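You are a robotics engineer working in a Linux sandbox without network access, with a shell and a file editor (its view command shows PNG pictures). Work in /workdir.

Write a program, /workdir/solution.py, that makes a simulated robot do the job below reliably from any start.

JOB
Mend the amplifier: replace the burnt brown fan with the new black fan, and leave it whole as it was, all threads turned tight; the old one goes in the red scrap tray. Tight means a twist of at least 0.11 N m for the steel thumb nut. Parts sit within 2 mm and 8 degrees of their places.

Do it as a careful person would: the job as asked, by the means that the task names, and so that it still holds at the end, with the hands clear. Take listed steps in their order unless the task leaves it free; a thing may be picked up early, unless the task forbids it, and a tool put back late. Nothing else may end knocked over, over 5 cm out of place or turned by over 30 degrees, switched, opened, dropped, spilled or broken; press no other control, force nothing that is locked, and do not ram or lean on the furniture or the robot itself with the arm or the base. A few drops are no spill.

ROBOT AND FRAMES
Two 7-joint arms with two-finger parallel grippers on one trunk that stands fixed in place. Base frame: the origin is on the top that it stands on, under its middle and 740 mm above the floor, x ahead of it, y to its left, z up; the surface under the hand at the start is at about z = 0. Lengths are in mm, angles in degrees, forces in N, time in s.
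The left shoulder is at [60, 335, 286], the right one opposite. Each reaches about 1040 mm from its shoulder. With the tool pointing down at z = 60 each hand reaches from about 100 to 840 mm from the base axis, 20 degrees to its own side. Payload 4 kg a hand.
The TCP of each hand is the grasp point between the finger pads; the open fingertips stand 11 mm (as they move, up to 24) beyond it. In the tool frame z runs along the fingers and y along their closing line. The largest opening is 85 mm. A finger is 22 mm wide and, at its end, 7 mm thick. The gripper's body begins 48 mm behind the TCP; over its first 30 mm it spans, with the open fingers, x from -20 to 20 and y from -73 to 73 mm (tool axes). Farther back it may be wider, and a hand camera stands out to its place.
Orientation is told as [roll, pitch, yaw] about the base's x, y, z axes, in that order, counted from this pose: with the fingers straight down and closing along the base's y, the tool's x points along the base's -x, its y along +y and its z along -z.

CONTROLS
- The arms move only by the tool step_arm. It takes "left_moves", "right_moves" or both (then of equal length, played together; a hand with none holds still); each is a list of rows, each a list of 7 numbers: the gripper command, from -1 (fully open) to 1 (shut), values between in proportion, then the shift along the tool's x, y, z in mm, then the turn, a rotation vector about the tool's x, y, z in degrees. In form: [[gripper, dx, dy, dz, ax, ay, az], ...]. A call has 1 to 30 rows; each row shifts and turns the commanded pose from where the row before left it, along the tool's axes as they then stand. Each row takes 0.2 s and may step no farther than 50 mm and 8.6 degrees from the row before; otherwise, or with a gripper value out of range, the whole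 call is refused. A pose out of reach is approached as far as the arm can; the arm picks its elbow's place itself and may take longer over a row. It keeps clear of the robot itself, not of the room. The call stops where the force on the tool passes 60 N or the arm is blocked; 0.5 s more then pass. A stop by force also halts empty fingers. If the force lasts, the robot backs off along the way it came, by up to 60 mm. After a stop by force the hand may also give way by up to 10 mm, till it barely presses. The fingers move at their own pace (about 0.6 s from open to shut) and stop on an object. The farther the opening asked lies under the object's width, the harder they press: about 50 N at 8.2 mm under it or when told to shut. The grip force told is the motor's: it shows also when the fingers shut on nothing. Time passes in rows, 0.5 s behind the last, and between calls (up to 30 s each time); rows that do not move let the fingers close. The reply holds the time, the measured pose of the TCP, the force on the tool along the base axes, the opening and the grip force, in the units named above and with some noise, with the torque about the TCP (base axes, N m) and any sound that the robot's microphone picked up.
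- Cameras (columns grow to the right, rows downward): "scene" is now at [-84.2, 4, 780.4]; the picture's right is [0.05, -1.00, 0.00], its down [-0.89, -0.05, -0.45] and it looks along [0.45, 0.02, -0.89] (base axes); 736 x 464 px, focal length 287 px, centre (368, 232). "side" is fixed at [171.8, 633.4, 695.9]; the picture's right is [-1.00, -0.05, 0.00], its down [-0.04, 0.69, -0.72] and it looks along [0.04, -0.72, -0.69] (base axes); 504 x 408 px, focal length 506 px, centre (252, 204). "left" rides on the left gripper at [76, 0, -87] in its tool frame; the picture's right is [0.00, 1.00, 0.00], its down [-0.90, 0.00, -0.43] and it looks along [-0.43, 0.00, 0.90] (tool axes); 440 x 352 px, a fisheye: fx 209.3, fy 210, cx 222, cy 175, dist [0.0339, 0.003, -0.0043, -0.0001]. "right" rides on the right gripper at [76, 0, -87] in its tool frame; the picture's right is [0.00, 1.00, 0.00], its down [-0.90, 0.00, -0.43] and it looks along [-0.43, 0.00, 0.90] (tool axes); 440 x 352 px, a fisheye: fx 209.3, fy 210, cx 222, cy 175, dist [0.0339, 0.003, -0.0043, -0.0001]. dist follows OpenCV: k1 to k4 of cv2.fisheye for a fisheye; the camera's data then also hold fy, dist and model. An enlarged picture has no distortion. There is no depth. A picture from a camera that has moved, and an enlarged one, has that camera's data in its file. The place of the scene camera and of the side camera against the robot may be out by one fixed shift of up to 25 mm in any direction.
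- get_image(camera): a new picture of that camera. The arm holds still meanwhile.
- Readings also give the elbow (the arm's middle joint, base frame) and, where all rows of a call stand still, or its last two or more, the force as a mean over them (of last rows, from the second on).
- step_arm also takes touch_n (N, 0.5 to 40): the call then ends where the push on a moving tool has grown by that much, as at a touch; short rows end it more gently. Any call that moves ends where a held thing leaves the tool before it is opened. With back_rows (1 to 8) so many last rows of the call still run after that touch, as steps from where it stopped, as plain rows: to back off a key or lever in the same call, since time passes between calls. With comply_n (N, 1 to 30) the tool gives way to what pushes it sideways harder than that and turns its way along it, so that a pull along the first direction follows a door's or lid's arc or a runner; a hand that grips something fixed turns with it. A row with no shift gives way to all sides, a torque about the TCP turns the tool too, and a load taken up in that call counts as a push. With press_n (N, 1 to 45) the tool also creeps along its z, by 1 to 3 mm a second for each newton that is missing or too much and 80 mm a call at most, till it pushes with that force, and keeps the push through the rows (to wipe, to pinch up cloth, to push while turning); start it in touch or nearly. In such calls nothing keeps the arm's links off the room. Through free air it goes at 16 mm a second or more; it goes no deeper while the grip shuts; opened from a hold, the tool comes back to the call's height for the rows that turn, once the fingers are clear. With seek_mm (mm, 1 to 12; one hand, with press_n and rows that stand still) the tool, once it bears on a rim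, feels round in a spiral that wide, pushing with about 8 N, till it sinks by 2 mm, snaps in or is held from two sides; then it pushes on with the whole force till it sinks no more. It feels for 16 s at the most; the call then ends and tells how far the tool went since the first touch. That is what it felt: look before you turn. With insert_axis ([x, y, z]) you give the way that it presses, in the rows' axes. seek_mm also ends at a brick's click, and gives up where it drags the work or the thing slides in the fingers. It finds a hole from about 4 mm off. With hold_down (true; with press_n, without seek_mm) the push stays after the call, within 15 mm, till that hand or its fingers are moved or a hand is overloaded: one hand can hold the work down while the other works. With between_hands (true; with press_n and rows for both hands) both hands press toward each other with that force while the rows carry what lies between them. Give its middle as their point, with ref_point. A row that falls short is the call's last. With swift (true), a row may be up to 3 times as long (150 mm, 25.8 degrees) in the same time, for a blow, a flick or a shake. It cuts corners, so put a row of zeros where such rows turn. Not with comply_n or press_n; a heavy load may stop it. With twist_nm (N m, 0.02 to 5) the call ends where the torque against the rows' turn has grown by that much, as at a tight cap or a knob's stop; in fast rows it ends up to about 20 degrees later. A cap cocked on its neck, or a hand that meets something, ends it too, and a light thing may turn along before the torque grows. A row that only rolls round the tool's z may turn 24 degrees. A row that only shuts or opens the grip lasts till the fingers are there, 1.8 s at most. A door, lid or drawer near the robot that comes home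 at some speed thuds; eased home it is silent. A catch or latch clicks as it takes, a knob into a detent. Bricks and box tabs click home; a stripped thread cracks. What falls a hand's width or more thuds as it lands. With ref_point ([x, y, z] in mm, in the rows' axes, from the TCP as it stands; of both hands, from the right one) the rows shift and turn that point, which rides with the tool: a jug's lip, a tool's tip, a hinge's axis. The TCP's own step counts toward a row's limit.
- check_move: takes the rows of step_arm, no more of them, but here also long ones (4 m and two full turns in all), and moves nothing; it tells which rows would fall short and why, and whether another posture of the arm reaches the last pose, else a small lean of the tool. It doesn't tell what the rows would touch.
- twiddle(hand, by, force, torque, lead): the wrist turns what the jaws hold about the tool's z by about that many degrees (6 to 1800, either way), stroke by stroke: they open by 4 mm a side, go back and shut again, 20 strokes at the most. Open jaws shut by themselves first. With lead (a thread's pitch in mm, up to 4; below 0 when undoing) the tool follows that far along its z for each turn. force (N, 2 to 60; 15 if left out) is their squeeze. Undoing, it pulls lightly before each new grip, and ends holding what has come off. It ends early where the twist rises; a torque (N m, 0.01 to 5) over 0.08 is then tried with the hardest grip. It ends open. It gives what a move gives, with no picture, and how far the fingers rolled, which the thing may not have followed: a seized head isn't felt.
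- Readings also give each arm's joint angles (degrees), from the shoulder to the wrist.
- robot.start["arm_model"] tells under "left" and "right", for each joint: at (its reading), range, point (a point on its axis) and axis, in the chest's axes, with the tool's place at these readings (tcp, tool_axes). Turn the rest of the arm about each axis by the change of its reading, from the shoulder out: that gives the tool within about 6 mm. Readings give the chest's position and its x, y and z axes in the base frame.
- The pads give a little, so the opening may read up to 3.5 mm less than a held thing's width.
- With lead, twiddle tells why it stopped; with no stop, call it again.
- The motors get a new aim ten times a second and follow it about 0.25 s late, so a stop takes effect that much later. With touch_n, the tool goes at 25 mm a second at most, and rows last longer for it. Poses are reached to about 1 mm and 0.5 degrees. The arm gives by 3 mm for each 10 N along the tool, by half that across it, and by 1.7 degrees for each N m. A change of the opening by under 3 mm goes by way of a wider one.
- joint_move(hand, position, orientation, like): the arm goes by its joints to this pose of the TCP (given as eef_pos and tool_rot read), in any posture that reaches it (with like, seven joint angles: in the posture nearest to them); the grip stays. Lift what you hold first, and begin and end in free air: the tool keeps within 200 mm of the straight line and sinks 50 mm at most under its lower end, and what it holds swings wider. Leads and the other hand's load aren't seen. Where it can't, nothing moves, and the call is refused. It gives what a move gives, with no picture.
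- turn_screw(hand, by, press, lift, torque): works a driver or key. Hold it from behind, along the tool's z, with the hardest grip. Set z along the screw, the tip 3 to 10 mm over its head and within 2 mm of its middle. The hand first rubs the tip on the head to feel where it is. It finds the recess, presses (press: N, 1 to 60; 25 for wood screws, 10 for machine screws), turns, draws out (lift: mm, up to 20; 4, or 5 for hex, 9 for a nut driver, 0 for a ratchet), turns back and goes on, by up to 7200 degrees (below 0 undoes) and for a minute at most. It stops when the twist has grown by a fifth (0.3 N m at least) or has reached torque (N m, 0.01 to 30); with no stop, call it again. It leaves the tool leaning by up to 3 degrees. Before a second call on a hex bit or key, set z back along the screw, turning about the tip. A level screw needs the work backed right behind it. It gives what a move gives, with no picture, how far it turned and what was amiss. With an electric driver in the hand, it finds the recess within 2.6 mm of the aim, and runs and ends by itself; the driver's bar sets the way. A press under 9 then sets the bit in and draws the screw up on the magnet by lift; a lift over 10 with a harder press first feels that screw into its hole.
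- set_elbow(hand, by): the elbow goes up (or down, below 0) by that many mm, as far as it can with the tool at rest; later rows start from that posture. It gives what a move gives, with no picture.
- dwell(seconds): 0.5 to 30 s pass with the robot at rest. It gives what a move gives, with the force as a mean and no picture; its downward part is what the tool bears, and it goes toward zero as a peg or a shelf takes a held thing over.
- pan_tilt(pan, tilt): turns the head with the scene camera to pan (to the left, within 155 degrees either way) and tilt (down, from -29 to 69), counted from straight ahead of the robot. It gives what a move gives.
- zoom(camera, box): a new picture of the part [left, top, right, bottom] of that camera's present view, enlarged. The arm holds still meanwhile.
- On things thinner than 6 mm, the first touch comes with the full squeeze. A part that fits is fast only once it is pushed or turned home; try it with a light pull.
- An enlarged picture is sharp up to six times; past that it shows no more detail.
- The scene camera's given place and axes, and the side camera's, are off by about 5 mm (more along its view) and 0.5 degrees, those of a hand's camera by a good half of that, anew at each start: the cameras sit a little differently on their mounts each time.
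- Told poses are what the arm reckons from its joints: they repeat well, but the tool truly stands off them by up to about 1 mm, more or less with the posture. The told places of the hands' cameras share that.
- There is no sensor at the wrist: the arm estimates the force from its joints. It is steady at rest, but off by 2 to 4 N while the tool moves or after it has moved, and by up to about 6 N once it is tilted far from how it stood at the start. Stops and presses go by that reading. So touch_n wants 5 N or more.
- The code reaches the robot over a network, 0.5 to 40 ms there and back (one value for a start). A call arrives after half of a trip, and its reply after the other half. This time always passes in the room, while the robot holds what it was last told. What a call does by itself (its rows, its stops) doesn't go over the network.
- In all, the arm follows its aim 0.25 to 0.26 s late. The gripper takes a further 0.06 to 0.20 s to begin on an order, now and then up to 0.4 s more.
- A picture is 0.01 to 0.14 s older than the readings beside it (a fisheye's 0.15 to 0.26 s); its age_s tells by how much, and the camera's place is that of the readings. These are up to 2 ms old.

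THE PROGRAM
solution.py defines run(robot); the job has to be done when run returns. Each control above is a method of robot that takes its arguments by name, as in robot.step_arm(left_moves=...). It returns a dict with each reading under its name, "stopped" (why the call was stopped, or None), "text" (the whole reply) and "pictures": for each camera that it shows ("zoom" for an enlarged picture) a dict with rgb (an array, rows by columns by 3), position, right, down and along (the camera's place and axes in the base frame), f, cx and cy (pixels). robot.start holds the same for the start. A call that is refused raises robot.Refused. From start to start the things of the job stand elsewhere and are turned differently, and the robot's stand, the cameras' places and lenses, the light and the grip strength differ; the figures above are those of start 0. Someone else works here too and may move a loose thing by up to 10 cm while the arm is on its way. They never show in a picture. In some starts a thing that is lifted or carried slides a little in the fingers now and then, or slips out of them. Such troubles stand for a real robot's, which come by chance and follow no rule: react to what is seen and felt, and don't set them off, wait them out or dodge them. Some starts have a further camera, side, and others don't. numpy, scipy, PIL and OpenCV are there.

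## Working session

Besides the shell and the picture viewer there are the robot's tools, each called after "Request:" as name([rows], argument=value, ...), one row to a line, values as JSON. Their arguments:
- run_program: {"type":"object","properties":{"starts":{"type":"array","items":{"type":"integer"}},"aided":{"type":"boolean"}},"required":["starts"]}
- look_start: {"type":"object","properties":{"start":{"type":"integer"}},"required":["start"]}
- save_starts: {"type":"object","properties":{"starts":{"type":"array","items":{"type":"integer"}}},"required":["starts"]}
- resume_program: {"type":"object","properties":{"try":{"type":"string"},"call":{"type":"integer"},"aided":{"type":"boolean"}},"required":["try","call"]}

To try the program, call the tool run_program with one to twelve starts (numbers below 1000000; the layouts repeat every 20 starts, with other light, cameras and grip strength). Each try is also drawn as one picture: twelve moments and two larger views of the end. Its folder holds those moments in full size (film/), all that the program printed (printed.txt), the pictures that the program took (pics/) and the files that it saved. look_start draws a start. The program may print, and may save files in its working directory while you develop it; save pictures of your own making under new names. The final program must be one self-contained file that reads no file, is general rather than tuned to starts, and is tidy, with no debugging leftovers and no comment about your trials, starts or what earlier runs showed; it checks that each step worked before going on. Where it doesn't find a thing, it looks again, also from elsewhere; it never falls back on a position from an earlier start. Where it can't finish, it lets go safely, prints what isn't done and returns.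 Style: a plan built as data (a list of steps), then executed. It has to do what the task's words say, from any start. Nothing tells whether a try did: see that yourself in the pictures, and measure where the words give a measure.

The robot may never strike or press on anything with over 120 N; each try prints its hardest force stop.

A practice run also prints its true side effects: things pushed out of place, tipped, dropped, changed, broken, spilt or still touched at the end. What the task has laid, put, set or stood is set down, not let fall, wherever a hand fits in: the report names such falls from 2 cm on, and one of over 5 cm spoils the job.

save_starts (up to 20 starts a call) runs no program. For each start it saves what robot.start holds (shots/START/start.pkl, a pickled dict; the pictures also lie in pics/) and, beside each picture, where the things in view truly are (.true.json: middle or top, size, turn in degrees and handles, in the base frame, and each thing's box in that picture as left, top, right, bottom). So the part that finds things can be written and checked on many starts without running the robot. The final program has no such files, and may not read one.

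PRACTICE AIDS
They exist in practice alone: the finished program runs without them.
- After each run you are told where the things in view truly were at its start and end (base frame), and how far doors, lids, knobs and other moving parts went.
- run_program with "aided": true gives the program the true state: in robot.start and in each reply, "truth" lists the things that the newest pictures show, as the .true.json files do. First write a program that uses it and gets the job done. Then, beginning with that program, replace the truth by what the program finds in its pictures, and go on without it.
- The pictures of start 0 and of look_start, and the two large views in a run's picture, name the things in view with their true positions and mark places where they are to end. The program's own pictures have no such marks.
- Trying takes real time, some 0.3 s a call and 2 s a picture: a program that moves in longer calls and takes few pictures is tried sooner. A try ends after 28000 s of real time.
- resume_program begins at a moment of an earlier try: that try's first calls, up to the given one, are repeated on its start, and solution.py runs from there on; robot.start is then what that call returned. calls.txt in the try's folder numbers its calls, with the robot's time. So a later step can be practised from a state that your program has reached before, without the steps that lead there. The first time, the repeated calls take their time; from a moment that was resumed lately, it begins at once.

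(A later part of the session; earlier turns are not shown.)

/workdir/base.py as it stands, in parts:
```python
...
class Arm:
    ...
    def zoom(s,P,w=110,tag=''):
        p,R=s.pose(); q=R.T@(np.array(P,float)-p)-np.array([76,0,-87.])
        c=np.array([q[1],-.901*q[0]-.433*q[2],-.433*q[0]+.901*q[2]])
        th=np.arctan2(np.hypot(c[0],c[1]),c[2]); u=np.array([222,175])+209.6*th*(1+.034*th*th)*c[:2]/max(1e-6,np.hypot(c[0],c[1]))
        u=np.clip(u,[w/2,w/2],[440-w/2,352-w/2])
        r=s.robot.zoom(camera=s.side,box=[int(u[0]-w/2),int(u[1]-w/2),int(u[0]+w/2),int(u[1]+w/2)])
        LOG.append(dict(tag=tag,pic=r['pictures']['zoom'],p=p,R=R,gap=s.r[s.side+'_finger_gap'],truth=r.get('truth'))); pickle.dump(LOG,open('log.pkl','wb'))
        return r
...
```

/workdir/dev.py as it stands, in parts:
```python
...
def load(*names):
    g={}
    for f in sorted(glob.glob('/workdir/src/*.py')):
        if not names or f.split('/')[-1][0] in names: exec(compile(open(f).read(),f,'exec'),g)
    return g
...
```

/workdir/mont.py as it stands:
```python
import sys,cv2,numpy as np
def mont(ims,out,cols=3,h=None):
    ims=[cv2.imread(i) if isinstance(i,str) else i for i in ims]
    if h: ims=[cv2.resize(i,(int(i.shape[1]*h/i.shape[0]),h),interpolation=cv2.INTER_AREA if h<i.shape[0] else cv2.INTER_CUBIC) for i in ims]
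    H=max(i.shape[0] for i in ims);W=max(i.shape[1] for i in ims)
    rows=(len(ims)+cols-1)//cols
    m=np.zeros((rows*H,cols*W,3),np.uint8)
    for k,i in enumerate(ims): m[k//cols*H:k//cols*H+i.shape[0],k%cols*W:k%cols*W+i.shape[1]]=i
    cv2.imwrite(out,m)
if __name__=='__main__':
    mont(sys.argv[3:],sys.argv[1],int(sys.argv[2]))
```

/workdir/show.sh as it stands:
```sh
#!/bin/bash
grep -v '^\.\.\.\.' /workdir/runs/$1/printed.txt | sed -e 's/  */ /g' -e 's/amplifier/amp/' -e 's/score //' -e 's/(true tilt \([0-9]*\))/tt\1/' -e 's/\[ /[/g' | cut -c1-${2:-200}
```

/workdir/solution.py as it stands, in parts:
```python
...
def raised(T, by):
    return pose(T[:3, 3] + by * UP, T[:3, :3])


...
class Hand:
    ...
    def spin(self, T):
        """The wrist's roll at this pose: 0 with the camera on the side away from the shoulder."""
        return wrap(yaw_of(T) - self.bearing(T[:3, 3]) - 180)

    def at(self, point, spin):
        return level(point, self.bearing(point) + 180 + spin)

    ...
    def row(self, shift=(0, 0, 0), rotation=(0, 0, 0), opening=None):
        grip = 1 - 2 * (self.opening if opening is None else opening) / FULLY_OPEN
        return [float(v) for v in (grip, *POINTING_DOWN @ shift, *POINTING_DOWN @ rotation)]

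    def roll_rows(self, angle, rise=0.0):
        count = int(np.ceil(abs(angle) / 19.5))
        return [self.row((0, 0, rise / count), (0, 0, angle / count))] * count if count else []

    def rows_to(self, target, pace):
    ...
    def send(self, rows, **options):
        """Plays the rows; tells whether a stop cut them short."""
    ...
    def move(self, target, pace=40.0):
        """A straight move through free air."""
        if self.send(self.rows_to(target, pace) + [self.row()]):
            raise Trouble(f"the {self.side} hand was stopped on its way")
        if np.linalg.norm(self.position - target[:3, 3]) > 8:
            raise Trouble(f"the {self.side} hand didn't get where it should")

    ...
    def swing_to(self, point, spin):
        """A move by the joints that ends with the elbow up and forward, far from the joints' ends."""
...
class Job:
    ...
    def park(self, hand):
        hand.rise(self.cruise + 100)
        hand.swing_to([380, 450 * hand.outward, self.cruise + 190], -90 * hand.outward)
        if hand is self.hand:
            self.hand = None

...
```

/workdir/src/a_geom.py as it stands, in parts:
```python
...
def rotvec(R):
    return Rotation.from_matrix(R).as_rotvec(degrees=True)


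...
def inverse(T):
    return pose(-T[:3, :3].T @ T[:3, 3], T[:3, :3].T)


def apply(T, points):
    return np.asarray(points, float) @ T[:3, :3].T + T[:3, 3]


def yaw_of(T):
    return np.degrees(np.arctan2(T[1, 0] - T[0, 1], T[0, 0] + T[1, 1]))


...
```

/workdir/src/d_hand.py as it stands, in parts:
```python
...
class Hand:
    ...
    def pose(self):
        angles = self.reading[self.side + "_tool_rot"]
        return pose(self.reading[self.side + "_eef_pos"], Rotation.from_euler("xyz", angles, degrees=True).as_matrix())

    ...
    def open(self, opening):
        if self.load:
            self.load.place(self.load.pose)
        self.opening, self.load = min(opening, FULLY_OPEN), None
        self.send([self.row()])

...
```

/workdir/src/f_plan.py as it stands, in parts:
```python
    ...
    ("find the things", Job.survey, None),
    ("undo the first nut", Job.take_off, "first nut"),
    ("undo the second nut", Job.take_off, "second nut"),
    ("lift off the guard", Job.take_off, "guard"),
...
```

View /workdir/runs/016_start10/film.png

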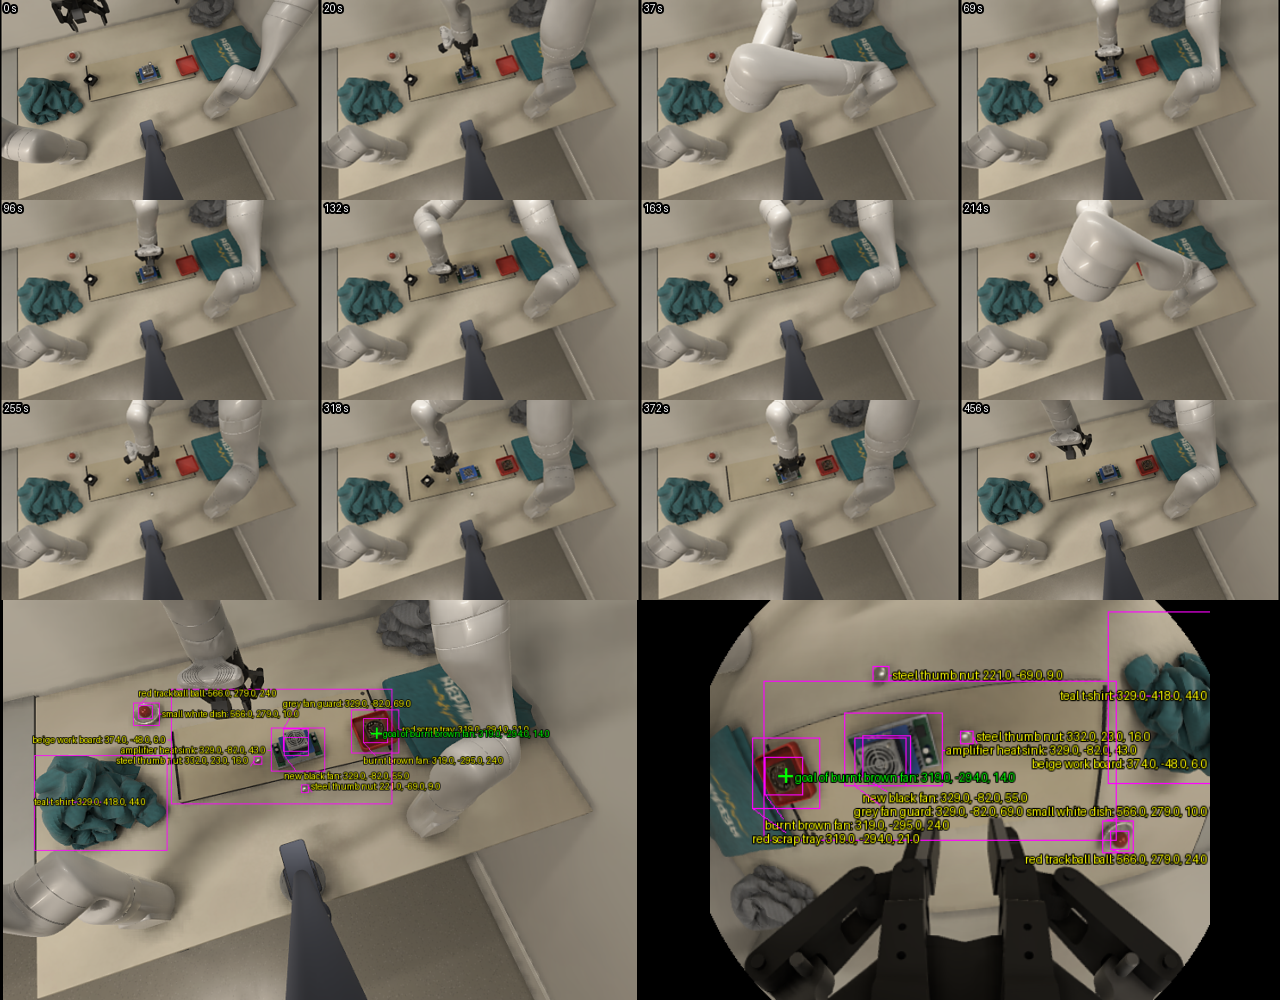

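```bash
cd /workdir; for s in 4 5 7 11; do echo "--- $s"; ./show.sh 016_start$s 190 | sed -n '/== screw/,$p' | grep -v "settle\|^==\|Trying\|out of reach" | sed -e 's/ at \[[^]]*\] yaw [-0-9.]* tilt [0-9.]*//; s/ yaw [-0-9.]* tt/ tt/; s/first nut/n1/; s/second nut/n2/' | head -24| cut -c1-110; done
```

```text
--- 4
 #198 367s n1 0.89 ERR [-0.27 0.05 5.25] tt0
 #202 371s n1 0.86 ERR [-0.95 1.68 3.83] tt0
 #211 382s amp 1.00 ERR [-0.99 -0.8 0.16] tt0
 #212 382s n1 HELD 0.92 inhand [-1.89 -0.03 -12.62] [0.59 1.31] ERR [-2.32 -1.14 2.37] tt0
 #215 386s n1 short 2.24
 #218 389s amp 1.00 ERR [0.31 -0.34 0.81] tt0
 #219 389s n1 HELD 0.88 inhand [-2.47 -0.27 -12.98] [0.61 0.22] ERR [-2.63 -0.34 2.51] tt4
 #223 394s n1 short 4.04
 #226 396s amp 1.00 ERR [-0.41 -0.46 0.59] tt0
 #227 396s n1 HELD 0.93 inhand [-2.57 -0.93 -13. ] [0.47 -0.72] ERR [-2.68 -1.32 2.82] tt3
 #232 402s n1 short 4.24
 #235 405s amp 1.00 ERR [-0. -0.54 0.55] tt0
 #236 405s n1 HELD 0.93 inhand [-2.21 -0.81 -13.01] [0.33 -1.05] ERR [-2.69 -1.43 2.4 ] tt4
 #239 409s n1 short 4.27
 #242 411s amp 1.00 ERR [-0.49 -0.38 0.35] tt0
 #243 411s n1 HELD 0.92 inhand [-2.2 -0.22 -13.3 ] [0.08 -1.34] ERR [-2.43 -1.31 1.61] tt4
 #248 418s n1 short 1.88
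 #251 420s amp 1.00 ERR [-0.26 -0.74 0.82] tt0
 #252 420s n1 HELD 0.94 inhand [-2.1 -0.48 -13.75] [-0.53 -1.86] ERR [-2.03 -1.41 2.04] tt4
 #257 427s n1 short 0.66
 #276 524s twiddle: fingers rolled: 119.0 | strokes: 3 | stopped: the twist at the wrist rose to the torque as
 #280 528s amp 1.00 ERR [-0.36 -1.46 0.07] tt0
 #286 536s n1 proud -0.27
 #288 538s n2 0.49 ERR [-2.28 0.78 13.12] tt0
--- 5
 #202 375s n1 0.91 ERR [-1.27 -0.24 5.17] tt0
 #206 379s n1 0.50 ERR [-3.68 0.16 4.53] tt0
 #212 387s amp 1.00 ERR [0.72 -0.39 0.06] tt0
 #213 387s n1 HELD 0.80 inhand [-2.44 -1.22 -17.52] [0.21 1.3 ] ERR [-2.86 -0.91 4.28] tt1
 #216 391s n1 short 6.65
 #219 393s amp 1.00 ERR [0.43 -0.02 -0.05] tt0
 #220 393s n1 HELD 0.93 inhand [0.08 -0.81 -21.96] [1.17 0.74] ERR [-0.16 -0.79 -0.35] tt1
 #225 400s n1 short -0.08
 #226 403s step_arm: stopped in row 13 (right hand): the held thing left the tool; the commanded pose is now t
 #228 409s step_arm: stopped in row 11 (right hand): the held thing left the tool; the commanded pose is now t
 #234 413s n1 0.40 ERR [3.55 48.79 -56.55] tt0
 #236 415s n1 0.31 ERR [-49.76 29.97 -70.41] tt0
 #240 418s n1 0.31 ERR [7.02 48.04 -63.43] tt0
 #242 419s n1 0.35 ERR [8.33 46.85 -77.41] tt0
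 #244 420s n1 0.41 ERR [48.15 -54.99 -7.59] tt0
 #248 423s n1 0.30 ERR [12.19 -75.7 7.02] tt0
 #250 424s n1 0.50 ERR [-49.83 14.2 -77.24] tt0
 #252 425s n1 0.42 ERR [-47.32 19.49 -70.25] tt0
 #256 429s n1 0.33 ERR [9.79 28.87 -56.26] tt0
 #258 430s n1 0.29 ERR [11.01 -77.28 -0.4 ] tt0
 #262 433s n1 0.33 ERR [-34.64 -25.23 -56.54] tt0
 #264 434s n1 0.36 ERR [7.45 -28.81 -63.15] tt0
 #266 435s n1 0.41 ERR [-7.78 -37.27 -84.58] tt0
 #270 438s n1 0.41 ERR [-71.77 -157.95 -70.22] tt0
--- 7
 #189 349s n1 0.80 ERR [-1.41 0.39 -1.45] tt0
 #193 354s n1 0.84 ERR [-1.13 -0.98 -3.2 ] tt0
 #201 363s amp 1.00 ERR [-2.09 0.06 0.35] tt0
 #202 363s n1 HELD 0.96 inhand [0.76 0.74 -9.09] [0.14 -0.27] ERR [0.31 0.67 -0.89] tt1
 #205 369s n1 short -1.61
 #208 371s amp 1.00 ERR [-1.12 0.05 0.53] tt0
 #209 371s n1 HELD 0.98 inhand [0.76 0.57 -9.23] [0.29 -1.26] ERR [-0.03 0.99 -1.43] tt2
 #214 378s n1 short -1.64
 #217 381s amp 1.00 ERR [-0.43 0.49 1.16] tt0
 #218 381s n1 HELD 1.00 inhand [0.99 0.59 -9.12] [0.28 -2.19] ERR [0.24 0.67 -0.92] tt3
 #222 387s n1 short -2.25
 #225 389s amp 1.00 ERR [-0.13 0.86 0.41] tt0
 #226 389s n1 HELD 1.00 inhand [0.43 -0.01 -9.75] [0.21 -3.2 ] ERR [0.46 0.36 -1.13] tt4
 #231 396s n1 short -1.21
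 #234 409s step_arm: stopped in row 3 (right hand): the torque grew by the amount asked; the commanded pose is
 #238 447s twiddle: fingers rolled: 500.0 | strokes: 4
 #239 481s twiddle: fingers rolled: 500.0 | strokes: 4
Not done: screw the n1 tight; screw the n2 tight; look the work over.
Getting clear: the right hand didn't get where it should.
cpu 24
--- 11
 #195 371s n1 0.85 ERR [-0.41 1.09 5.92] tt0
 #199 375s n1 0.68 ERR [-0.41 -1.58 -1.78] tt0
 #203 380s n1 0.71 ERR [-0.38 -0.54 -1.11] tt0
 #207 386s n1 0.69 ERR [-3.36 -3.63 -6.84] tt0
 #211 390s n1 0.85 ERR [-0.07 0.75 5.19] tt0
 #215 395s n1 0.68 ERR [-0.65 -0.9 -2.25] tt0
 #224 406s amp 1.00 ERR [-0.07 -0.52 0.34] tt0
 #225 406s n1 HELD 0.87 inhand [-0.97 -1.56 -11.92] [0.33 1.22] ERR [-2.49 -1.3 3.18] tt1
 #228 411s n1 short 5.26
 #231 413s amp 1.00 ERR [0.33 0.96 0.72] tt0
 #232 413s n1 HELD 0.87 inhand [-0.67 -1.53 -12.32] [0.58 1.56] ERR [-2.46 -1.18 2.49] tt1
 #235 417s n1 short 4.39
 #238 420s amp 1.00 ERR [0.14 -0.18 1.08] tt0
 #239 420s n1 HELD 0.95 inhand [1.33 -0.78 -14.76] [0.77 0.54] ERR [0.38 -0.75 0.54] tt1
 #244 427s n1 short -0.81
 #263 522s twiddle: fingers rolled: 124.0 | strokes: 3 | stopped: the twist at the wrist rose to the torque as
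 #267 526s amp 1.00 ERR [0.43 -0.37 0.57] tt0
 #273 534s n1 proud -0.47
 #275 535s n2 0.81 ERR [1.16 -2.07 -0.25] tt0
 #279 540s n2 0.78 ERR [0.09 -0.03 -0.86] tt0
 #288 551s amp 1.00 ERR [0.62 -0.71 0.61] tt0
 #289 551s n2 HELD 0.98 inhand [-1.6 -0.52 -10.88] [0.18 -0.15] ERR [0.96 -0.94 -1.48] tt0
 #294 558s n2 short -1.76
 #297 561s amp 1.00 ERR [-0.06 -0.44 -0.16] tt0
```

```bash
cd /workdir; cat > t5.py <<'E'
import pickle,sys,re,numpy as np
for run in sys.argv[1:]:
    L=pickle.load(open(f'runs/{run}/log.pkl','rb')); steps=[int(m) for m in re.findall(r'^== .*#(\d+)',open(f'runs/{run}/printed.txt').read(),re.M)]
    last=None; out=[]
    for l in L:
        if l['name']=='amplifier' and l['truth']:
            p=np.array([*l['truth']['centre'][:2],l['truth']['yaw']])
            if last is not None and np.abs(p-last[0]).max()>1.5: out.append('#%d-%d:%s'%(last[1],l['call'],(p-last[0]).astype(int).tolist()))
            last=(p,l['call'])
    print(run,' '.join(out))
E
python3 t5.py $(cd runs; ls -d 016*); ./show.sh 016_start13 170 | grep -v settle | sed -n '7,22p'
```

```text
016_start0 #27-47:[2, -2, 1] #65-87:[0, -1, 2]
016_start1 #233-260:[0, 1, -3]
016_start10 #27-48:[0, -2, 0]
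016_start11 #238-267:[1, 0, -2] #288-297:[-3, 0, 0] #297-325:[-2, -1, -3]
016_start12 #67-88:[-2, 1, 2] #210-218:[8, -2, -1] #218-244:[4, 0, -8] #262-270:[-2, 0, -2] #270-277:[-3, 2, 1] #277-305:[-2, 0, -1]
016_start13 #27-49:[0, -2, -2] #203-248:[2, -2, -8]
016_start3 #27-47:[1, -2, 2] #65-87:[-2, 1, 2]
016_start4 #67-88:[-1, 1, 6] #211-218:[6, -2, 1] #242-251:[7, -1, 0]
016_start5 #65-85:[0, 1, 2]
016_start7 #65-85:[-1, 1, 2] #208-217:[3, -2, 1] #217-225:[4, -2, 3]
016_start8 #67-87:[-1, 1, -2] #211-219:[3, -2, 1] #219-241:[2, 0, 1] #293-320:[-3, 0, -7]
016_start9 #211-237:[4, 0, -5] #257-266:[-3, 1, 1] #266-273:[-4, 1, 0]
== undo the first nut #22 40s
 #24 41s amp 0.95 at [327.96 18.88 45.11] yaw 0.0 tilt 0.8 ERR [-1.07 -1.11 0.11] yaw 0.0 tt0
 #27 43s amp 0.95 at [327.69 19.11 44.82] yaw -0.1 tilt 0.6 ERR [-1.31 -0.87 -0.18] yaw -0.1 tt0
 #49 128s amp 1.00 at [328.31 17.46 45.24] yaw -2.2 tilt 0.3 ERR [-0.68 -0.53 0.24] yaw -0.2 tt0
 #51 130s first nut HELD 0.96 at [347.36 -2.75 119.19] yaw -1.0 tilt 0.1 inhand [-0.87 -1.05 -10.62] [0.11 -0.18] ERR [-0.66 -0.75 -0.81] yaw 7.0 tt0
 #61 142s first nut 0.79 at [346.11 123.79 31.02] yaw -1.0 tilt 0.0 ERR [-2.89 -0.21 6.02] yaw 7.0 tt0
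== undo the second nut #61 142s
 #64 147s amp 0.98 at [328.68 16.78 45.38] yaw -2.2 tilt 0.6 ERR [-0.34 -1.22 0.38] yaw -0.2 tt0
 #67 150s amp 1.00 at [328.55 16.94 45.19] yaw -2.3 tilt 0.5 ERR [-0.46 -1.05 0.19] yaw -0.3 tt0
 #87 234s amp 0.95 at [327.61 16.98 45.1 ] yaw -1.5 tilt 0.2 ERR [-1.38 -1.02 0.1 ] yaw -0.5 tt0
 #89 235s second nut HELD 0.85 at [310.55 35.62 119.78] yaw 5.5 tilt 0.4 inhand [0.76 -1.17 -9.71] [0.19 0.15] ERR [-1.5 -1.34 0.78] yaw 11.5 tt0
 #99 247s second nut 0.84 at [256.31 -59.28 25.15] yaw 5.6 tilt 0.0 ERR [-0.69 -0.28 0.15] yaw 11.6 tt0
== lift off the guard #99 247s
 #101 248s amp 1.00 at [328.5 17.38 45.47] yaw -1.5 tilt 0.2 ERR [-0.5 -0.62 0.47] yaw -0.5 tt0
 #104 251s amp 1.00 at [328.17 16.91 45.14] yaw -1.6 tilt 0.4 ERR [-0.82 -1.08 0.14] yaw -0.6 tt0
 #110 258s amp 1.00 at [328.09 16.85 45.13] yaw -1.5 tilt 0.7 ERR [-0.89 -1.13 0.13] yaw -0.5 tt0
```

```bash
cd /workdir; sed -n '50,58p;156,161p' runs/016_start10/calls.txt | cut -c1-150; grep -n "#5[0-9] " runs/016_start10/printed.txt | cut -c1-200; for s in 0 1 3 4 5 7 8 9 10 11 12 13; do echo "--- $s"; ./show.sh 016_start$s 190 | grep "HELD" | sed -e 's/ at \[[^]]*\] yaw [-0-9.]* tilt [0-9.]*//; s/ yaw [-0-9.]* tt/ tt/; s/first nut/n1/; s/second nut/n2/; s/ [0-9]*s / /; s/HELD //; s/inhand //' | head -6| cut -c1-110; done
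```

```text
50 126.6 s zoom
51 126.6 s get_image
52 128.4 s step_arm
53 129.7 s step_arm
54 131.8 s step_arm
55 133.4 s step_arm
56 136.2 s step_arm
57 137.1 s step_arm
58 138.5 s step_arm
156 311.5 s step_arm
157 313.1 s step_arm
158 314.4 s step_arm
159 315.7 s step_arm
160 317.9 s step_arm
161 318.9 s step_arm
12:  #50 127s first nut HELD score 0.95 at [ 347.98 -101.27  119.69] yaw -11.3 tilt 0.6 inhand [ -0.97  -1.1  -10.61] [-0.11  0.26] ERR [ 0.89 -1.27 -1.31] yaw -5.3 (true tilt 0)
14:== undo the first nut  #56 136s
15:  #59 138s first nut score 0.75 at [332.98  28.67  34.21] yaw -11.2 tilt 0.0 ERR [-2.02 -0.33  9.21] yaw -8.2 (true tilt 0)
16:== undo the second nut  #59 138s
--- 0
 #49 n1 1.00 [-1.5 -1.06 -11.07] [0.01 -0.2 ] ERR [1.05 -1.2 0.14] tt0
 #89 n2 0.95 [0.89 -1.11 -10.33] [-0.02 0.35] ERR [0.45 -0.85 1.36] tt0
 #111 guard 0.95 [-0.29 -0.54 -14.68] [0.17 0.37] ERR [0.26 -0.04 1.61] tt0
 #136 old fan 0.95 [-1.02 0.06 -10.94] [-0.15 -0.55] ERR [1.08 -0.73 0.96] tt1
--- 1
 #49 n1 0.96 [-1.09 1.5 -10.69] [-0.2 0.37] ERR [0.86 1.28 -0.39] tt1
 #89 n2 0.90 [1.34 1.45 -9.48] [-0.22 0.14] ERR [-0.18 0.61 0.62] tt0
 #110 guard 0.90 [0.88 1.32 -15.02] [0.64 -0.22] ERR [0.22 0.93 0.47] tt0
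 #144 old fan 0.87 [0.21 0.92 -13. ] [0.16 0.12] ERR [-0.31 0.97 -0.51] tt1
 #167 new fan 0.71 [-0.36 -0.21 -8.79] [0.45 0.78] ERR [0.19 1.34 -0.29] tt0
 #189 guard 0.86 [0.46 -0.24 -18.09] [-0.02 0.45] ERR [0.39 0.45 0.51] tt0
--- 3
 #49 n1 0.91 [-1.89 -0.17 -10.49] [0.3 -0.27] ERR [0.42 -0.53 -2.28] tt0
 #89 n2 0.89 [-0.23 0.24 -10.24] [-0.18 0.22] ERR [-0.49 -0.33 -0.54] tt1
 #113 guard 0.92 [-0.63 -0.86 -14.77] [0.16 -0.49] ERR [-0.93 -0.04 -0.47] tt0
 #139 old fan 0.94 [-0.1 -0.65 -9.58] [-0.03 -0.23] ERR [-0.8 -0.06 -0.78] tt0
 #163 new fan 0.74 [0.31 -0.76 -10.26] [0.05 -0.2 ] ERR [-1.12 -1.3 -1.66] tt0
 #184 guard 0.90 [-0.35 -0.69 -15.81] [-0.09 -0.77] ERR [-0.02 -0.26 -0.51] tt1
--- 4
 #51 n1 0.96 [-0.55 -0.42 -10.55] [0.19 0.08] ERR [0.1 -1.14 -0.25] tt0
 #90 n2 0.89 [0.73 -0.16 -9.54] [0.12 -0.04] ERR [0.01 -0.66 -0.04] tt0
 #114 guard 0.90 [-0.49 -0.49 -16.07] [0.04 -0.56] ERR [-1.06 -0.73 0.23] tt0
 #141 old fan 0.87 [-0.43 0.16 -10.46] [-0.07 -0.26] ERR [-0.71 -0.78 0.25] tt0
 #165 new fan 0.79 [0.9 -0.23 -7.86] [-1.03 2.58] ERR [-0.44 -1.12 -0.55] tt3
 #186 guard 0.87 [0.16 -0.4 -14.42] [0.21 -0.31] ERR [-0.78 -0.55 -0.02] tt0
--- 5
 #49 n1 0.95 [0.16 -0.79 -10.48] [0.18 0.19] ERR [1.13 -0.35 -1.28] tt0
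 #87 n2 0.84 [1.73 -0.37 -9.43] [-0.16 0.04] ERR [-0.99 -0.87 0.86] tt1
 #110 guard 0.95 [-0.61 -0.59 -15.55] [0.3 -0.45] ERR [-0.25 -0.63 -0.75] tt0
 #140 old fan 0.92 [-0.02 0.53 -8.84] [0.42 -0.58] ERR [0.74 -1.06 -0.44] tt0
 #165 new fan 0.81 [0.01 0.98 -9.4 ] [0.91 -0.01] ERR [-1.03 -1.46 -1.6 ] tt0
 #190 guard 0.90 [-1.36 -0.49 -13.96] [0.24 -0.55] ERR [0.38 -0.66 -0.27] tt1
--- 7
 #49 n1 0.98 [-0.03 0.71 -11.09] [0.48 0.1 ] ERR [-0.5 0.46 -0.49] tt0
 #87 n2 0.85 [0.04 0.9 -10.18] [0.15 0.16] ERR [-0.55 0.75 -0.78] tt1
 #109 guard 0.95 [0.33 -0.21 -15.27] [0.1 -0.09] ERR [-0.7 -0.04 -0.17] tt0
 #136 old fan 0.96 [-0.1 -0.53 -10.75] [-0.01 -0.4 ] ERR [-0.95 -0.36 -0.15] tt0
 #158 new fan 0.83 [0.47 -0.1 -10.41] [-0.19 -0.12] ERR [-1. 0.39 -0.71] tt1
 #179 guard 0.93 [-0.08 -0.5 -15.24] [0.17 -0.01] ERR [-0.74 0.37 -0.34] tt0
--- 8
 #51 n1 0.91 [0.78 0.83 -10.37] [-0.05 0.09] ERR [1.18 1.4 -0.37] tt0
 #89 n2 0.92 [2.06 0.47 -9.24] [-0.17 0.26] ERR [0.38 0.86 0.66] tt0
 #112 guard 0.93 [0.11 0.76 -15.64] [-0.04 -0.18] ERR [0.24 0.65 0.36] tt0
 #137 old fan 0.92 [-0.3 1.23 -10.22] [0.46 -0.62] ERR [0.83 1.04 0.18] tt1
 #161 new fan 0.76 [-0.5 0.46 -8.15] [-0.13 -0.56] ERR [0.4 -0.07 -0.45] tt0
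 #186 guard 0.86 [0.25 0.36 -14.65] [0.41 -0.37] ERR [-0.17 0.83 -0.05] tt1
--- 9
 #51 n1 0.95 [0.04 0.89 -10.69] [0.27 0.34] ERR [1.05 1.87 -0.09] tt1
 #91 n2 0.91 [0.77 1.12 -9.75] [0.76 0.19] ERR [1.21 1.4 -0.25] tt1
 #115 guard 0.95 [0.34 0.76 -15.56] [0.17 -0.45] ERR [0.84 1.14 0.44] tt0
 #140 old fan 0.96 [0.31 -0.15 -9.82] [-0.43 -0.34] ERR [1.2 0.75 -0.32] tt0
 #165 new fan 0.77 [-0.4 0.71 -8.24] [-0.35 -0.77] ERR [0.63 0.71 -1.04] tt1
 #186 guard 0.88 [0.43 0.24 -15.24] [-0.23 -0.44] ERR [0.67 1.18 -0.04] tt0
--- 10
 #50 n1 0.95 [-0.97 -1.1 -10.61] [-0.11 0.26] ERR [0.89 -1.27 -1.31] tt0
 #88 n2 0.87 [0.67 -1.07 -10.19] [0. 0.55] ERR [-0.41 -0.59 -0.29] tt1
 #112 guard 0.96 [-0.32 -0.55 -14.96] [0.44 -0.37] ERR [-0.82 -0.28 -0.56] tt0
 #139 old fan 0.91 [-0.9 -0.48 -9.38] [0.26 -0.55] ERR [-0.3 -0.86 -0.28] tt0
 #175 new fan 0.82 [0.15 0.49 -9.58] [0.21 -0.38] ERR [-0.43 -0.98 -1.08] tt0
 #198 guard 0.85 [-1.35 0.75 -13.86] [0.05 -0.16] ERR [-0.58 -0.22 -0.06] tt0
--- 11
 #51 n1 0.91 [0.42 -0.83 -10.15] [-0.03 -0. ] ERR [-0.09 -0.56 0.44] tt0
 #89 n2 0.96 [1.6 -0.91 -9.8 ] [-0.23 -0.44] ERR [0.83 -1.2 -0.6 ] tt0
 #111 guard 0.93 [-0.85 -0.63 -15.04] [-0.08 -0.32] ERR [-0.7 -0.43 0.27] tt0
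 #138 old fan 0.94 [0.8 -0.69 -10.19] [-0.01 -0.13] ERR [-0.17 -0.3 -0.79] tt1
 #163 new fan 0.73 [-0.11 -0.12 -9.11] [-0.02 -0.33] ERR [0.27 -1.55 -1.31] tt0
 #185 guard 0.90 [-0.17 0.04 -16.55] [0.07 -0.61] ERR [-0.02 -0.44 -0.05] tt1
--- 12
 #51 n1 0.96 [-0.9 0.12 -10.73] [0.06 -0.23] ERR [-0.73 -0.77 -0.92] tt0
 #90 n2 0.87 [0.86 0.29 -9.72] [0.09 0.24] ERR [-1.82 -0.86 0.08] tt0
 #111 guard 0.94 [-0.48 0.34 -16.58] [-0.05 -0.12] ERR [-1.24 -1.06 0.12] tt0
 #136 old fan 0.94 [0.39 0.17 -9.01] [0.09 0.17] ERR [-1.26 0.24 -0.01] tt1
 #160 new fan 0.75 [0.59 -0.41 -8.36] [0.18 -0.35] ERR [-1.06 -1.5 -1.46] tt1
 #181 guard 0.89 [-0.33 -0.51 -14.99] [0.15 -0.34] ERR [-1.44 -0.33 -0.29] tt0
--- 13
 #51 n1 0.96 [-0.87 -1.05 -10.62] [0.11 -0.18] ERR [-0.66 -0.75 -0.81] tt0
 #89 n2 0.85 [0.76 -1.17 -9.71] [0.19 0.15] ERR [-1.5 -1.34 0.78] tt0
 #112 guard 0.90 [-0.27 -0.66 -15.59] [-0.36 -0.23] ERR [-1.2 -0.98 0. ] tt0
 #137 old fan 0.96 [-0.27 -0.66 -9.21] [0.38 -0.34] ERR [-1.27 -0.09 0.29] tt0
 #160 new fan 0.72 [-0.21 -0.23 -8.72] [0.57 0.33] ERR [-0.84 -0.63 -0.82] tt1
 #181 guard 0.87 [-0.43 -0.32 -14.85] [-0.36 -0.23] ERR [-1.43 -0.36 -0.55] tt1
```

```bash
cd /workdir; cat > t3.py <<'E'
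from dev import *
g=load('a','b','c'); globals().update(g)
for s in (1,10,13,5):
  L=pickle.load(open(f'runs/016_start{s}/log.pkl','rb')); print('start',s)
  for l in L:
    if l['held'] is not None and l['T'] is not None and l['call']<245:
        p=l['pic']; cam=apply(inverse(l['held']),p['position']); d=inverse(l['held'])@l['T']
        print('  ',l['call'],l['name'],'cam in hand',cam,'inhand',d[:3,3],'age',p.get('age_s'))
  print('  mount',l['mount'][:3,3],rotvec(l['mount'][:3,:3]), list(p.keys()))
E
python3 t3.py
```

```text
start 1
   49 first nut cam in hand [-76.72   0.91  86.61] inhand [ -1.09   1.5  -10.69] age 0.223
   89 second nut cam in hand [-76.42   0.91  86.56] inhand [ 1.34  1.45 -9.48] age 0.247
   110 guard cam in hand [-76.54   0.9   86.84] inhand [  0.88   1.32 -15.02] age 0.228
   144 old fan cam in hand [-76.85   0.42  86.44] inhand [  0.21   0.92 -13.  ] age 0.238
   167 new fan cam in hand [-77.02  -0.46  86.57] inhand [-0.36 -0.21 -8.79] age 0.234
   189 guard cam in hand [-77.3   -0.38  86.53] inhand [  0.46  -0.24 -18.09] age 0.227
   212 first nut cam in hand [-76.74   0.73  86.71] inhand [ -0.13   1.43 -18.13] age 0.218
   213 first nut cam in hand [-76.74   0.73  86.71] inhand [ -0.13   1.44 -18.19] age 0.244
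   234 first nut cam in hand [-77.05   0.93  86.87] inhand [ 0.67  1.4  -8.57] age 0.228
  mount [-0.49  3.07  5.61] [-0.27 -0.25 -0.17] ['position', 'right', 'down', 'along', 'f', 'cx', 'cy', 'age_s', 'rgb']
start 10
   50 first nut cam in hand [-76.66  -0.85  86.5 ] inhand [ -0.97  -1.1  -10.61] age 0.21
   88 second nut cam in hand [-76.86  -0.76  86.47] inhand [  0.67  -1.07 -10.19] age 0.205
   112 guard cam in hand [-75.36  -0.4   86.57] inhand [ -0.32  -0.55 -14.96] age 0.229
   139 old fan cam in hand [-75.71  -0.32  86.77] inhand [-0.9  -0.48 -9.38] age 0.209
   175 new fan cam in hand [-75.42   0.59  86.87] inhand [ 0.15  0.49 -9.58] age 0.228
   198 guard cam in hand [-75.76   0.8   86.6 ] inhand [ -1.35   0.75 -13.86] age 0.205
   205 guard cam in hand [-75.91   0.52  86.27] inhand [ -1.58   0.43 -18.55] age 0.202
   240 first nut cam in hand [-76.93  -0.75  86.53] inhand [ -1.09  -1.3  -15.29] age 0.213
  mount [-0.82  2.8   0.19] [-0.02 -0.18 -0.03] ['position', 'right', 'down', 'along', 'f', 'cx', 'cy', 'age_s', 'rgb']
start 13
   51 first nut cam in hand [-76.95  -0.99  86.5 ] inhand [ -0.87  -1.05 -10.62] age 0.193
   89 second nut cam in hand [-76.82  -1.01  86.57] inhand [ 0.76 -1.17 -9.71] age 0.191
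   112 guard cam in hand [-76.8   -0.63  86.37] inhand [ -0.27  -0.66 -15.59] age 0.202
   137 old fan cam in hand [-76.08  -0.56  86.66] inhand [-0.27 -0.66 -9.21] age 0.197
   160 new fan cam in hand [-75.06   0.28  86.4 ] inhand [-0.21 -0.23 -8.72] age 0.172
   181 guard cam in hand [-75.61  -0.32  86.6 ] inhand [ -0.43  -0.32 -14.85] age 0.185
   204 first nut cam in hand [-76.79  -0.75  86.71] inhand [ -0.44  -0.93 -10.2 ] age 0.183
  mount [ 0.38  1.53 -3.85] [-0.51  0.05  0.03] ['position', 'right', 'down', 'along', 'f', 'cx', 'cy', 'age_s', 'rgb']
start 5
   49 first nut cam in hand [-76.25  -1.    86.77] inhand [  0.16  -0.79 -10.48] age 0.208
   87 second nut cam in hand [-76.67  -0.61  86.83] inhand [ 1.73 -0.37 -9.43] age 0.217
   110 guard cam in hand [-76.58  -0.95  86.6 ] inhand [ -0.61  -0.59 -15.55] age 0.216
   140 old fan cam in hand [-75.79   0.1   86.73] inhand [-0.02  0.53 -8.84] age 0.224
   165 new fan cam in hand [-76.42   0.68  86.37] inhand [ 0.01  0.98 -9.4 ] age 0.226
   190 guard cam in hand [-76.23  -0.8   86.83] inhand [ -1.36  -0.49 -13.96] age 0.204
   213 first nut cam in hand [-76.24  -0.91  86.97] inhand [ -2.44  -1.22 -17.52] age 0.21
   220 first nut cam in hand [-76.49  -0.81  86.6 ] inhand [  0.08  -0.81 -21.96] age 0.206
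  mount [-1.26 -0.56 -4.57] [-0.16  0.02  0.17] ['position', 'right', 'down', 'along', 'f', 'cx', 'cy', 'age_s', 'rgb']
```

```bash
cd /workdir; cat > t3.py <<'E'
from dev import *
g=load('a','b','c'); globals().update(g)
for s in (1,10,13,5):
  L=pickle.load(open(f'runs/016_start{s}/log.pkl','rb')); 
  st=pickle.load(open(f'shots/{s}/start.pkl','rb')); H=pose(st['right_eef_pos'],Rotation.from_euler('xyz',st['right_tool_rot'],degrees=True).as_matrix())
  c0=apply(inverse(H),st['pictures']['right']['position']); print('start',s,c0)
  for l in L:
    if l['held'] is not None and l['T'] is not None and l['call']<215:
        p=l['pic']; d=np.array(p['position'])-apply(l['held'],[-76,0,87])
        print('  ',l['call'],l['name'][:6],'yaw %4.0f'%yaw_of(l['held']),l['held'][:3,3],'d base',d)
E
python3 t3.py; cat runs/016_start1/pics/$(ls runs/016_start1/pics | grep zoom.json | head -1)
```

```text
start 1 [-76.75   0.57  86.63]
   49 first  yaw   -1 [350.   -0.1 130.3] d base [-0.71  0.92 -0.4 ]
   89 second yaw    6 [309.7  38.  130.1] d base [-0.51  0.86 -0.43]
   110 guard yaw    0 [328.3  20.7 130.5] d base [-0.55  0.89 -0.17]
   144 old fa yaw  -30 [ 364.1 -211.6  130.5] d base [-0.52  0.78 -0.57]
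   167 new fa yaw  -94 [329.3 -29.1 130.5] d base [-0.39  1.05 -0.43]
   189 guard yaw  -94 [330.7 -29.1 130.6] d base [-0.3   1.33 -0.47]
   212 first  yaw    0 [360.4  21.9 130.8] d base [-0.74  0.73 -0.3 ]
   213 first  yaw    0 [360.4  21.9 130.8] d base [-0.74  0.73 -0.3 ]
start 10 [-77.    -0.68  86.6 ]
   50 first  yaw  -11 [ 349.2 -100.4  130.3] d base [-0.82 -0.7  -0.5 ]
   88 second yaw   -3 [309.2 -63.5 129.9] d base [-0.91 -0.71 -0.53]
   112 guard yaw  -89 [327.8 -83.6 129.4] d base [-0.4  -0.65 -0.43]
   139 old fa yaw -123 [ 318.6 -294.8  129.1] d base [-0.43 -0.07 -0.23]
   175 new fa yaw -174 [278.7 -84.5 128.5] d base [-0.51 -0.65 -0.13]
   198 guard yaw -173 [278.  -83.7 128.8] d base [-0.14 -0.82 -0.4 ]
   205 guard yaw -174 [278.2 -84.1 130. ] d base [-0.03 -0.53 -0.73]
start 13 [-76.7   -1.23  86.7 ]
   51 first  yaw   -1 [348.3  -1.7 129.8] d base [-0.97 -0.97 -0.5 ]
   89 second yaw    5 [309.7  36.7 129.5] d base [-0.72 -1.08 -0.43]
   112 guard yaw   -1 [328.   16.6 129.6] d base [-0.81 -0.61 -0.63]
   137 old fa yaw  -32 [ 364.2 -215.6  128.5] d base [-0.37 -0.43 -0.33]
   160 new fa yaw  -96 [327.2 -32.9 129.9] d base [ 0.19 -0.97 -0.6 ]
   181 guard yaw  -96 [326.9 -32.9 128.3] d base [-0.35 -0.35 -0.4 ]
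   204 first  yaw   -1 [357.9  17.2 128.4] d base [-0.8  -0.74 -0.3 ]
start 5 [-76.5  -1.   86.5]
   49 first  yaw    3 [349.   49.3 129.2] d base [-0.2  -1.01 -0.23]
   87 second yaw   10 [310.3  87.3 130.3] d base [-0.56 -0.72 -0.16]
   110 guard yaw    2 [330.3  70.  129.8] d base [-0.55 -0.97 -0.4 ]
   140 old fa yaw -114 [ 302.2 -192.7  129.4] d base [ 0.01 -0.24 -0.27]
   165 new fa yaw -173 [278.8  67.7 129.8] d base [ 0.5  -0.62 -0.63]
   190 guard yaw   -2 [379.6  71.8 128.7] d base [-0.26 -0.79 -0.17]
   213 first  yaw    4 [359.6  73.5 129.8] d base [-0.17 -0.93 -0.03]
{"position": [276.6, 23.8, 236.1], "right": [-0.0147, 0.9999, -0.0019], "down": [0.9034, 0.0141, 0.4286], "along": [0.4286, 0.0046, -0.9035], "f": 486.3, "cx": 227.4, "cy": 341.2, "age_s": 0.228}
```

```bash
cd /workdir; ./show.sh 016_start0 170 | sed -n '/== fit the new/,$p' | head -8; python3 - <<'E'
import pickle
st=pickle.load(open('shots/0/start.pkl','rb')); m=st['arm_model']['right']; print(m['range']); print(m['point'])
E
cat > x1.py <<'E'
np.set_printoptions(precision=1, suppress=True, linewidth=220)
def run(robot):
    job=Job(robot); R,L=job.hands
    job.park(L)
    def show(t): print(t,'%.1fs'%R.reading['time'],'spin %.0f'%R.spin(R.pose),np.round(R.reading['right_joint angles']),np.round(R.reading['right_elbow']),R.position)
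    p=[329,20,150]
    for lim in (70,90,110):
        R.swing_to(p,0); show('start %d'%lim)
        for k in range(2):
            for s in (-lim,lim):
                R.send(R.roll_rows(s-R.spin(R.pose))); show(' roll')
                R.move(R.at([329,20,120],s),5); R.move(R.at(p,s),5); show(' move')
    R.reading=robot.set_elbow(hand='right',by=300); show('elbow'); print(R.reading['text'][-200:])
    r=robot.zoom(camera='right',box=[100,100,200,200]); print([k for k in r], r['right_eef_pos'], R.position, r['pictures']['zoom']['position'])
    for y in (380,450,520,600):
        for x in (250,380,500):
            try:
                L.swing_to([x,y,320],-90); R.swing_to([329,20,150],0); out=[]
                for s in (-90,0,90):
                    T=R.at([200,255,40],s); M=inverse(R.pose)@T
                    rows=R.rows_to(raised(T,100),45); t=robot.check_move(right_moves=rows+[R.row((0,0,-100))])['text']; out.append(t[:90].replace('\n',' '))
                print(x,y,np.round(L.reading['left_elbow']),out)
            except Exception as e: print(x,y,e)
        if y==450: break
    print('.'*1500)
E
cat src/*.py x1.py > solution.py
```

```text
== fit the new fan #145 302s
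 #147 305s new fan 0.95 at [203.06 250.51 27.4 ] yaw 24.2 tilt 11.6 ERR [1.06 -0.17 1.6 ] yaw 0.2 tt11
 #148 307s step_arm: right hand out of reach, approached as far as the arm can: row 4 (row 4: the arm would meet the other arm; short by 5.0 mm and 4.0 degrees)
 #149 311s step_arm: right hand out of reach, approached as far as the arm can: row 2 (row 2: the arm would meet the other arm; short by 8.0 mm and 1.0 degrees)
Trying to fit the new fan: the right hand didn't get where it should.
 #151 312s step_arm: right hand out of reach, approached as far as the arm can: row 1 (row 1: the arm would meet the other arm; short by 8.0 mm and 0.0 degrees)
== fit the new fan #151 312s
 #152 313s step_arm: right hand out of reach, approached as far as the arm can: row 1 (row 1: the arm would meet the other arm; short by 23.0 mm and 0.0 degrees)
[[-175.0, 175.0], [-126.0, 126.0], [-175.0, 175.0], [2.0, 145.0], [-175.0, 175.0], [-117.0, 117.0], [-175.0, 175.0]]
[[60.0, -330.0, -128.3], [60.7, -335.3, 0.0], [141.2, -331.2, 194.5], [217.1, -315.9, 390.2], [367.2, -178.3, 345.3], [445.3, -110.7, 321.8], [446.1, -110.4, 154.4]]
```

View /workdir/runs/016_start0/film.png

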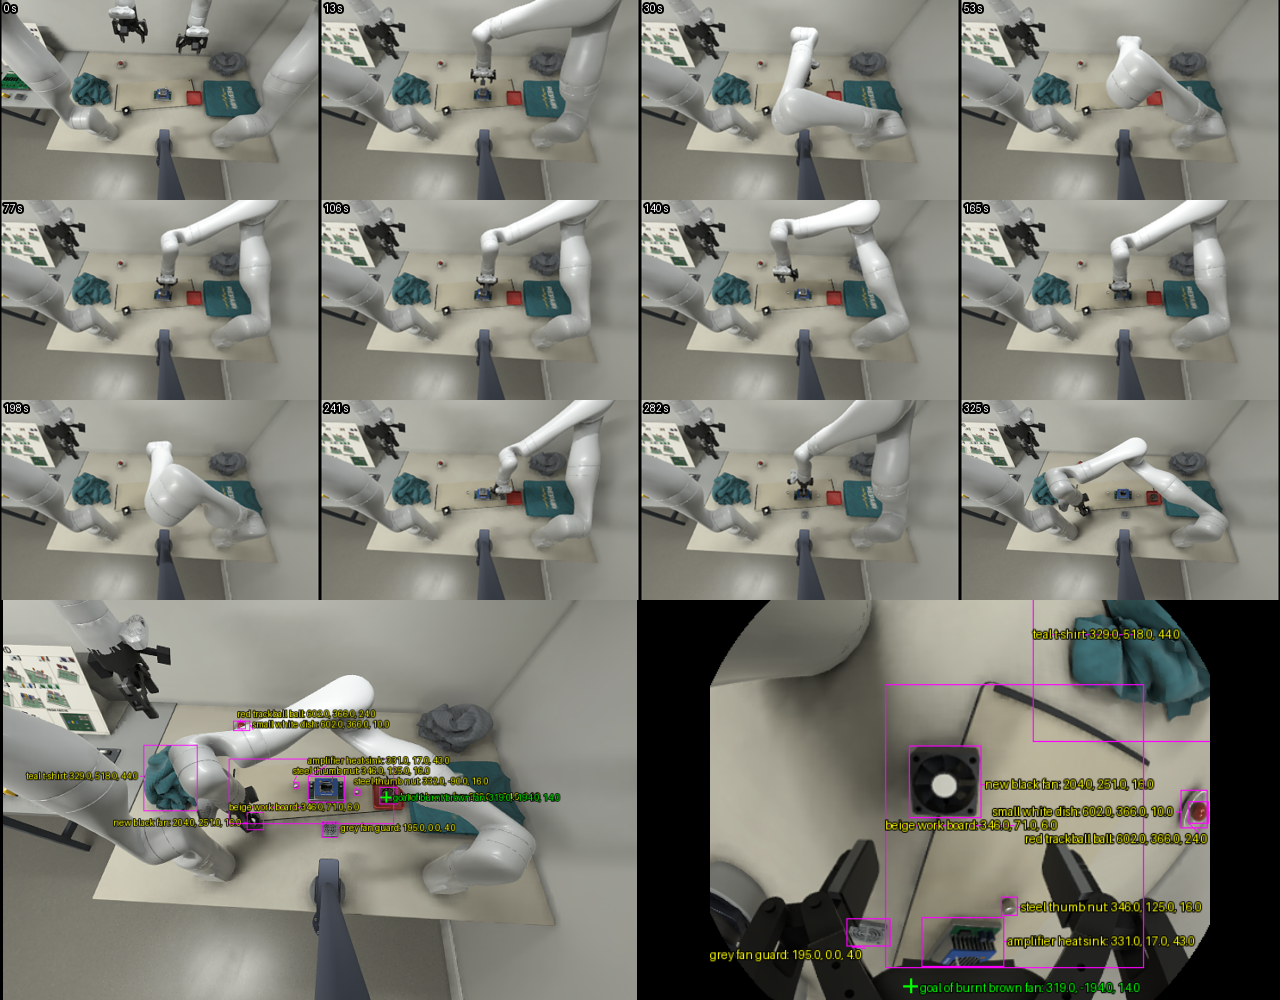

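Request:
run_program(starts=[0], aided=true)

```text
start 0: the program crashed; ended at 107 s after 42 calls; force stops 0; side effects: none; picture: runs/017_start0/film.png
truly, at the start (base frame, mm): new black fan middle [204.0, 251.0, 16.0], turned 114.0 degrees; grey fan guard middle [329.0, 20.0, 69.0], turned -90.0 degrees; steel thumb nut middle [309.0, 40.0, 82.0], turned -90.0 degrees; steel thumb nut middle [349.0, 0.0, 82.0], turned -90.0 degrees; burnt brown fan middle [329.0, 20.0, 55.0], turned -90.0 degrees; red scrap tray top [319.0, -195.0, 14.0], turned -90.0 degrees; red scrap tray middle [319.0, -194.0, 21.0], turned -90.0 degrees; amplifier heat sink middle [329.0, 20.0, 43.0], turned -90.0 degrees; beige work board middle [346.0, 70.0, 6.0], turned -82.0 degrees; red trackball ball middle [602.0, 366.0, 24.0], turned -6.0 degrees; small white dish middle [602.0, 366.0, 10.0], turned -6.0 degrees; folded teal t-shirt middle [330.0, -453.0, 29.0], turned -179.0 degrees
truly, at the end (base frame, mm): new black fan middle [204.0, 251.0, 16.0], turned 114.0 degrees; grey fan guard middle [329.0, 20.0, 69.0], turned -90.0 degrees; steel thumb nut middle [309.0, 40.0, 82.0], turned -90.0 degrees; steel thumb nut middle [349.0, 0.0, 82.0], turned -90.0 degrees; burnt brown fan middle [329.0, 20.0, 55.0], turned -90.0 degrees; red scrap tray top [319.0, -195.0, 14.0], turned -90.0 degrees; amplifier heat sink middle [329.0, 20.0, 43.0], turned -90.0 degrees; beige work board middle [346.0, 70.0, 6.0], turned -82.0 degrees; red scrap tray middle [319.0, -194.0, 21.0], turned -90.0 degrees; teal t-shirt middle [329.0, 518.0, 44.0], its own corners (two of the hem, then the upper outer ends) [[235.0, 510.0, 3.0], [339.0, 536.0, 2.0], [248.0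, 392.0, 12.0], [260.0, 577.0, 1.0]], the middle of its top edge [438.0, 486.0, 4.0], 12% lying open; red trackball ball middle [602.0, 366.0, 24.0], turned -6.0 degrees; small white dish middle [602.0, 366.0, 10.0], turned -6.0 degrees
42.3s spin -90 [ 98.  54.  85. 103. -56.  79. -38.] [ 22.  13. 527.] [328.9  20.6 149.8]
 move 46.3s spin -90 [ 98.  54.  85. 103. -56.  78. -37.] [ 22.  12. 529.] [328.7  19.7 150.2]
 roll 49.0s spin 90 [ 19.  39. -53. 100.  36.  59.  58.] [ 310. -254.  616.] [328.7  19.5 150. ]
 move 53.2s spin 90 [ 19.  39. -53. 100.  36.  60.  58.] [ 309. -252.  616.] [328.5  21.2 150.3]
 roll 56.1s spin -90 [ 98.  54.  85. 103. -56.  79. -37.] [ 22.  14. 525.] [329.   20.8 150. ]
 move 60.3s spin -90 [ 98.  55.  85. 102. -55.  79. -38.] [ 23.  15. 525.] [329.3  20.5 150.1]
 roll 63.8s spin 89 [ 19.  39. -53. 100.  36.  60.  57.] [ 310. -250.  615.] [327.7  19.8 149.8]
 move 68.4s spin 90 [ 19.  39. -53. 100.  36.  60.  58.] [ 311. -253.  615.] [329.   20.1 149.7]
start 110 72.2s spin -0 [ 64.  28.  18. 102. -11.  52.  11.] [ 151. -151.  656.] [329.2  19.6 150. ]
 roll 74.3s spin -110 [ 97.  49.  79. 103. -51.  73. -62.] [ 30.  -8. 555.] [329.3  19.9 150.2]
 move 78.3s spin -110 [ 97.  49.  78. 102. -51.  73. -62.] [ 33.  -8. 556.] [329.1  19.8 150.4]
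 roll 82.2s spin 110 [ 10.  60. -85. 100.  60.  81.  57.] [ 418. -280.  502.] [327.5  20.  149.8]
 move 87.0s spin 110 [ 10.  60. -85. 100.  60.  81.  57.] [ 416. -278.  504.] [328.2  20.  150.3]
 roll 90.3s spin -110 [ 98.  49.  79. 103. -51.  73. -62.] [ 28.  -9. 556.] [327.9  20.1 150.5]
 move 94.5s spin -110 [ 97.  49.  79. 103. -51.  73. -61.] [ 32.  -9. 556.] [328.9  19.4 150.5]
 roll 98.4s spin 110 [ 10.  60. -85. 100.  61.  81.  57.] [ 416. -278.  505.] [328.1  20.1 150.4]
 move 103.4s spin 110 [ 10.  60. -85.  99.  60.  81.  57.] [ 417. -279.  504.] [328.7  20.7 150.2]
elbow 106.9s spin 110 [ 53.  28.   2. 101.  -1.  51. 112.] [ 182. -175.  658.] [328.3  20.3 150.6]
 658.0]
right hand out of reach, approached as far as the arm can: row 1
chest position: [-0.2, -0.0, 285.5]
chest axes: [[1.0, 0.0, 0.0], [0.0, 1.0, 0.0], [0.0, 0.0, 1.0]]
head pan, tilt: [3.0, 63.1]
Traceback (most recent call last):
  File "solution.py", line 1240, in run
    r=robot.zoom(camera='right',box=[100,100,200,200]); print([k for k in r], r['right_eef_pos'], R.position, r['pictures']['zoom']['position'])
                                                                              ~^^^^^^^^^^^^^^^^^
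KeyError: 'right_eef_pos'
```

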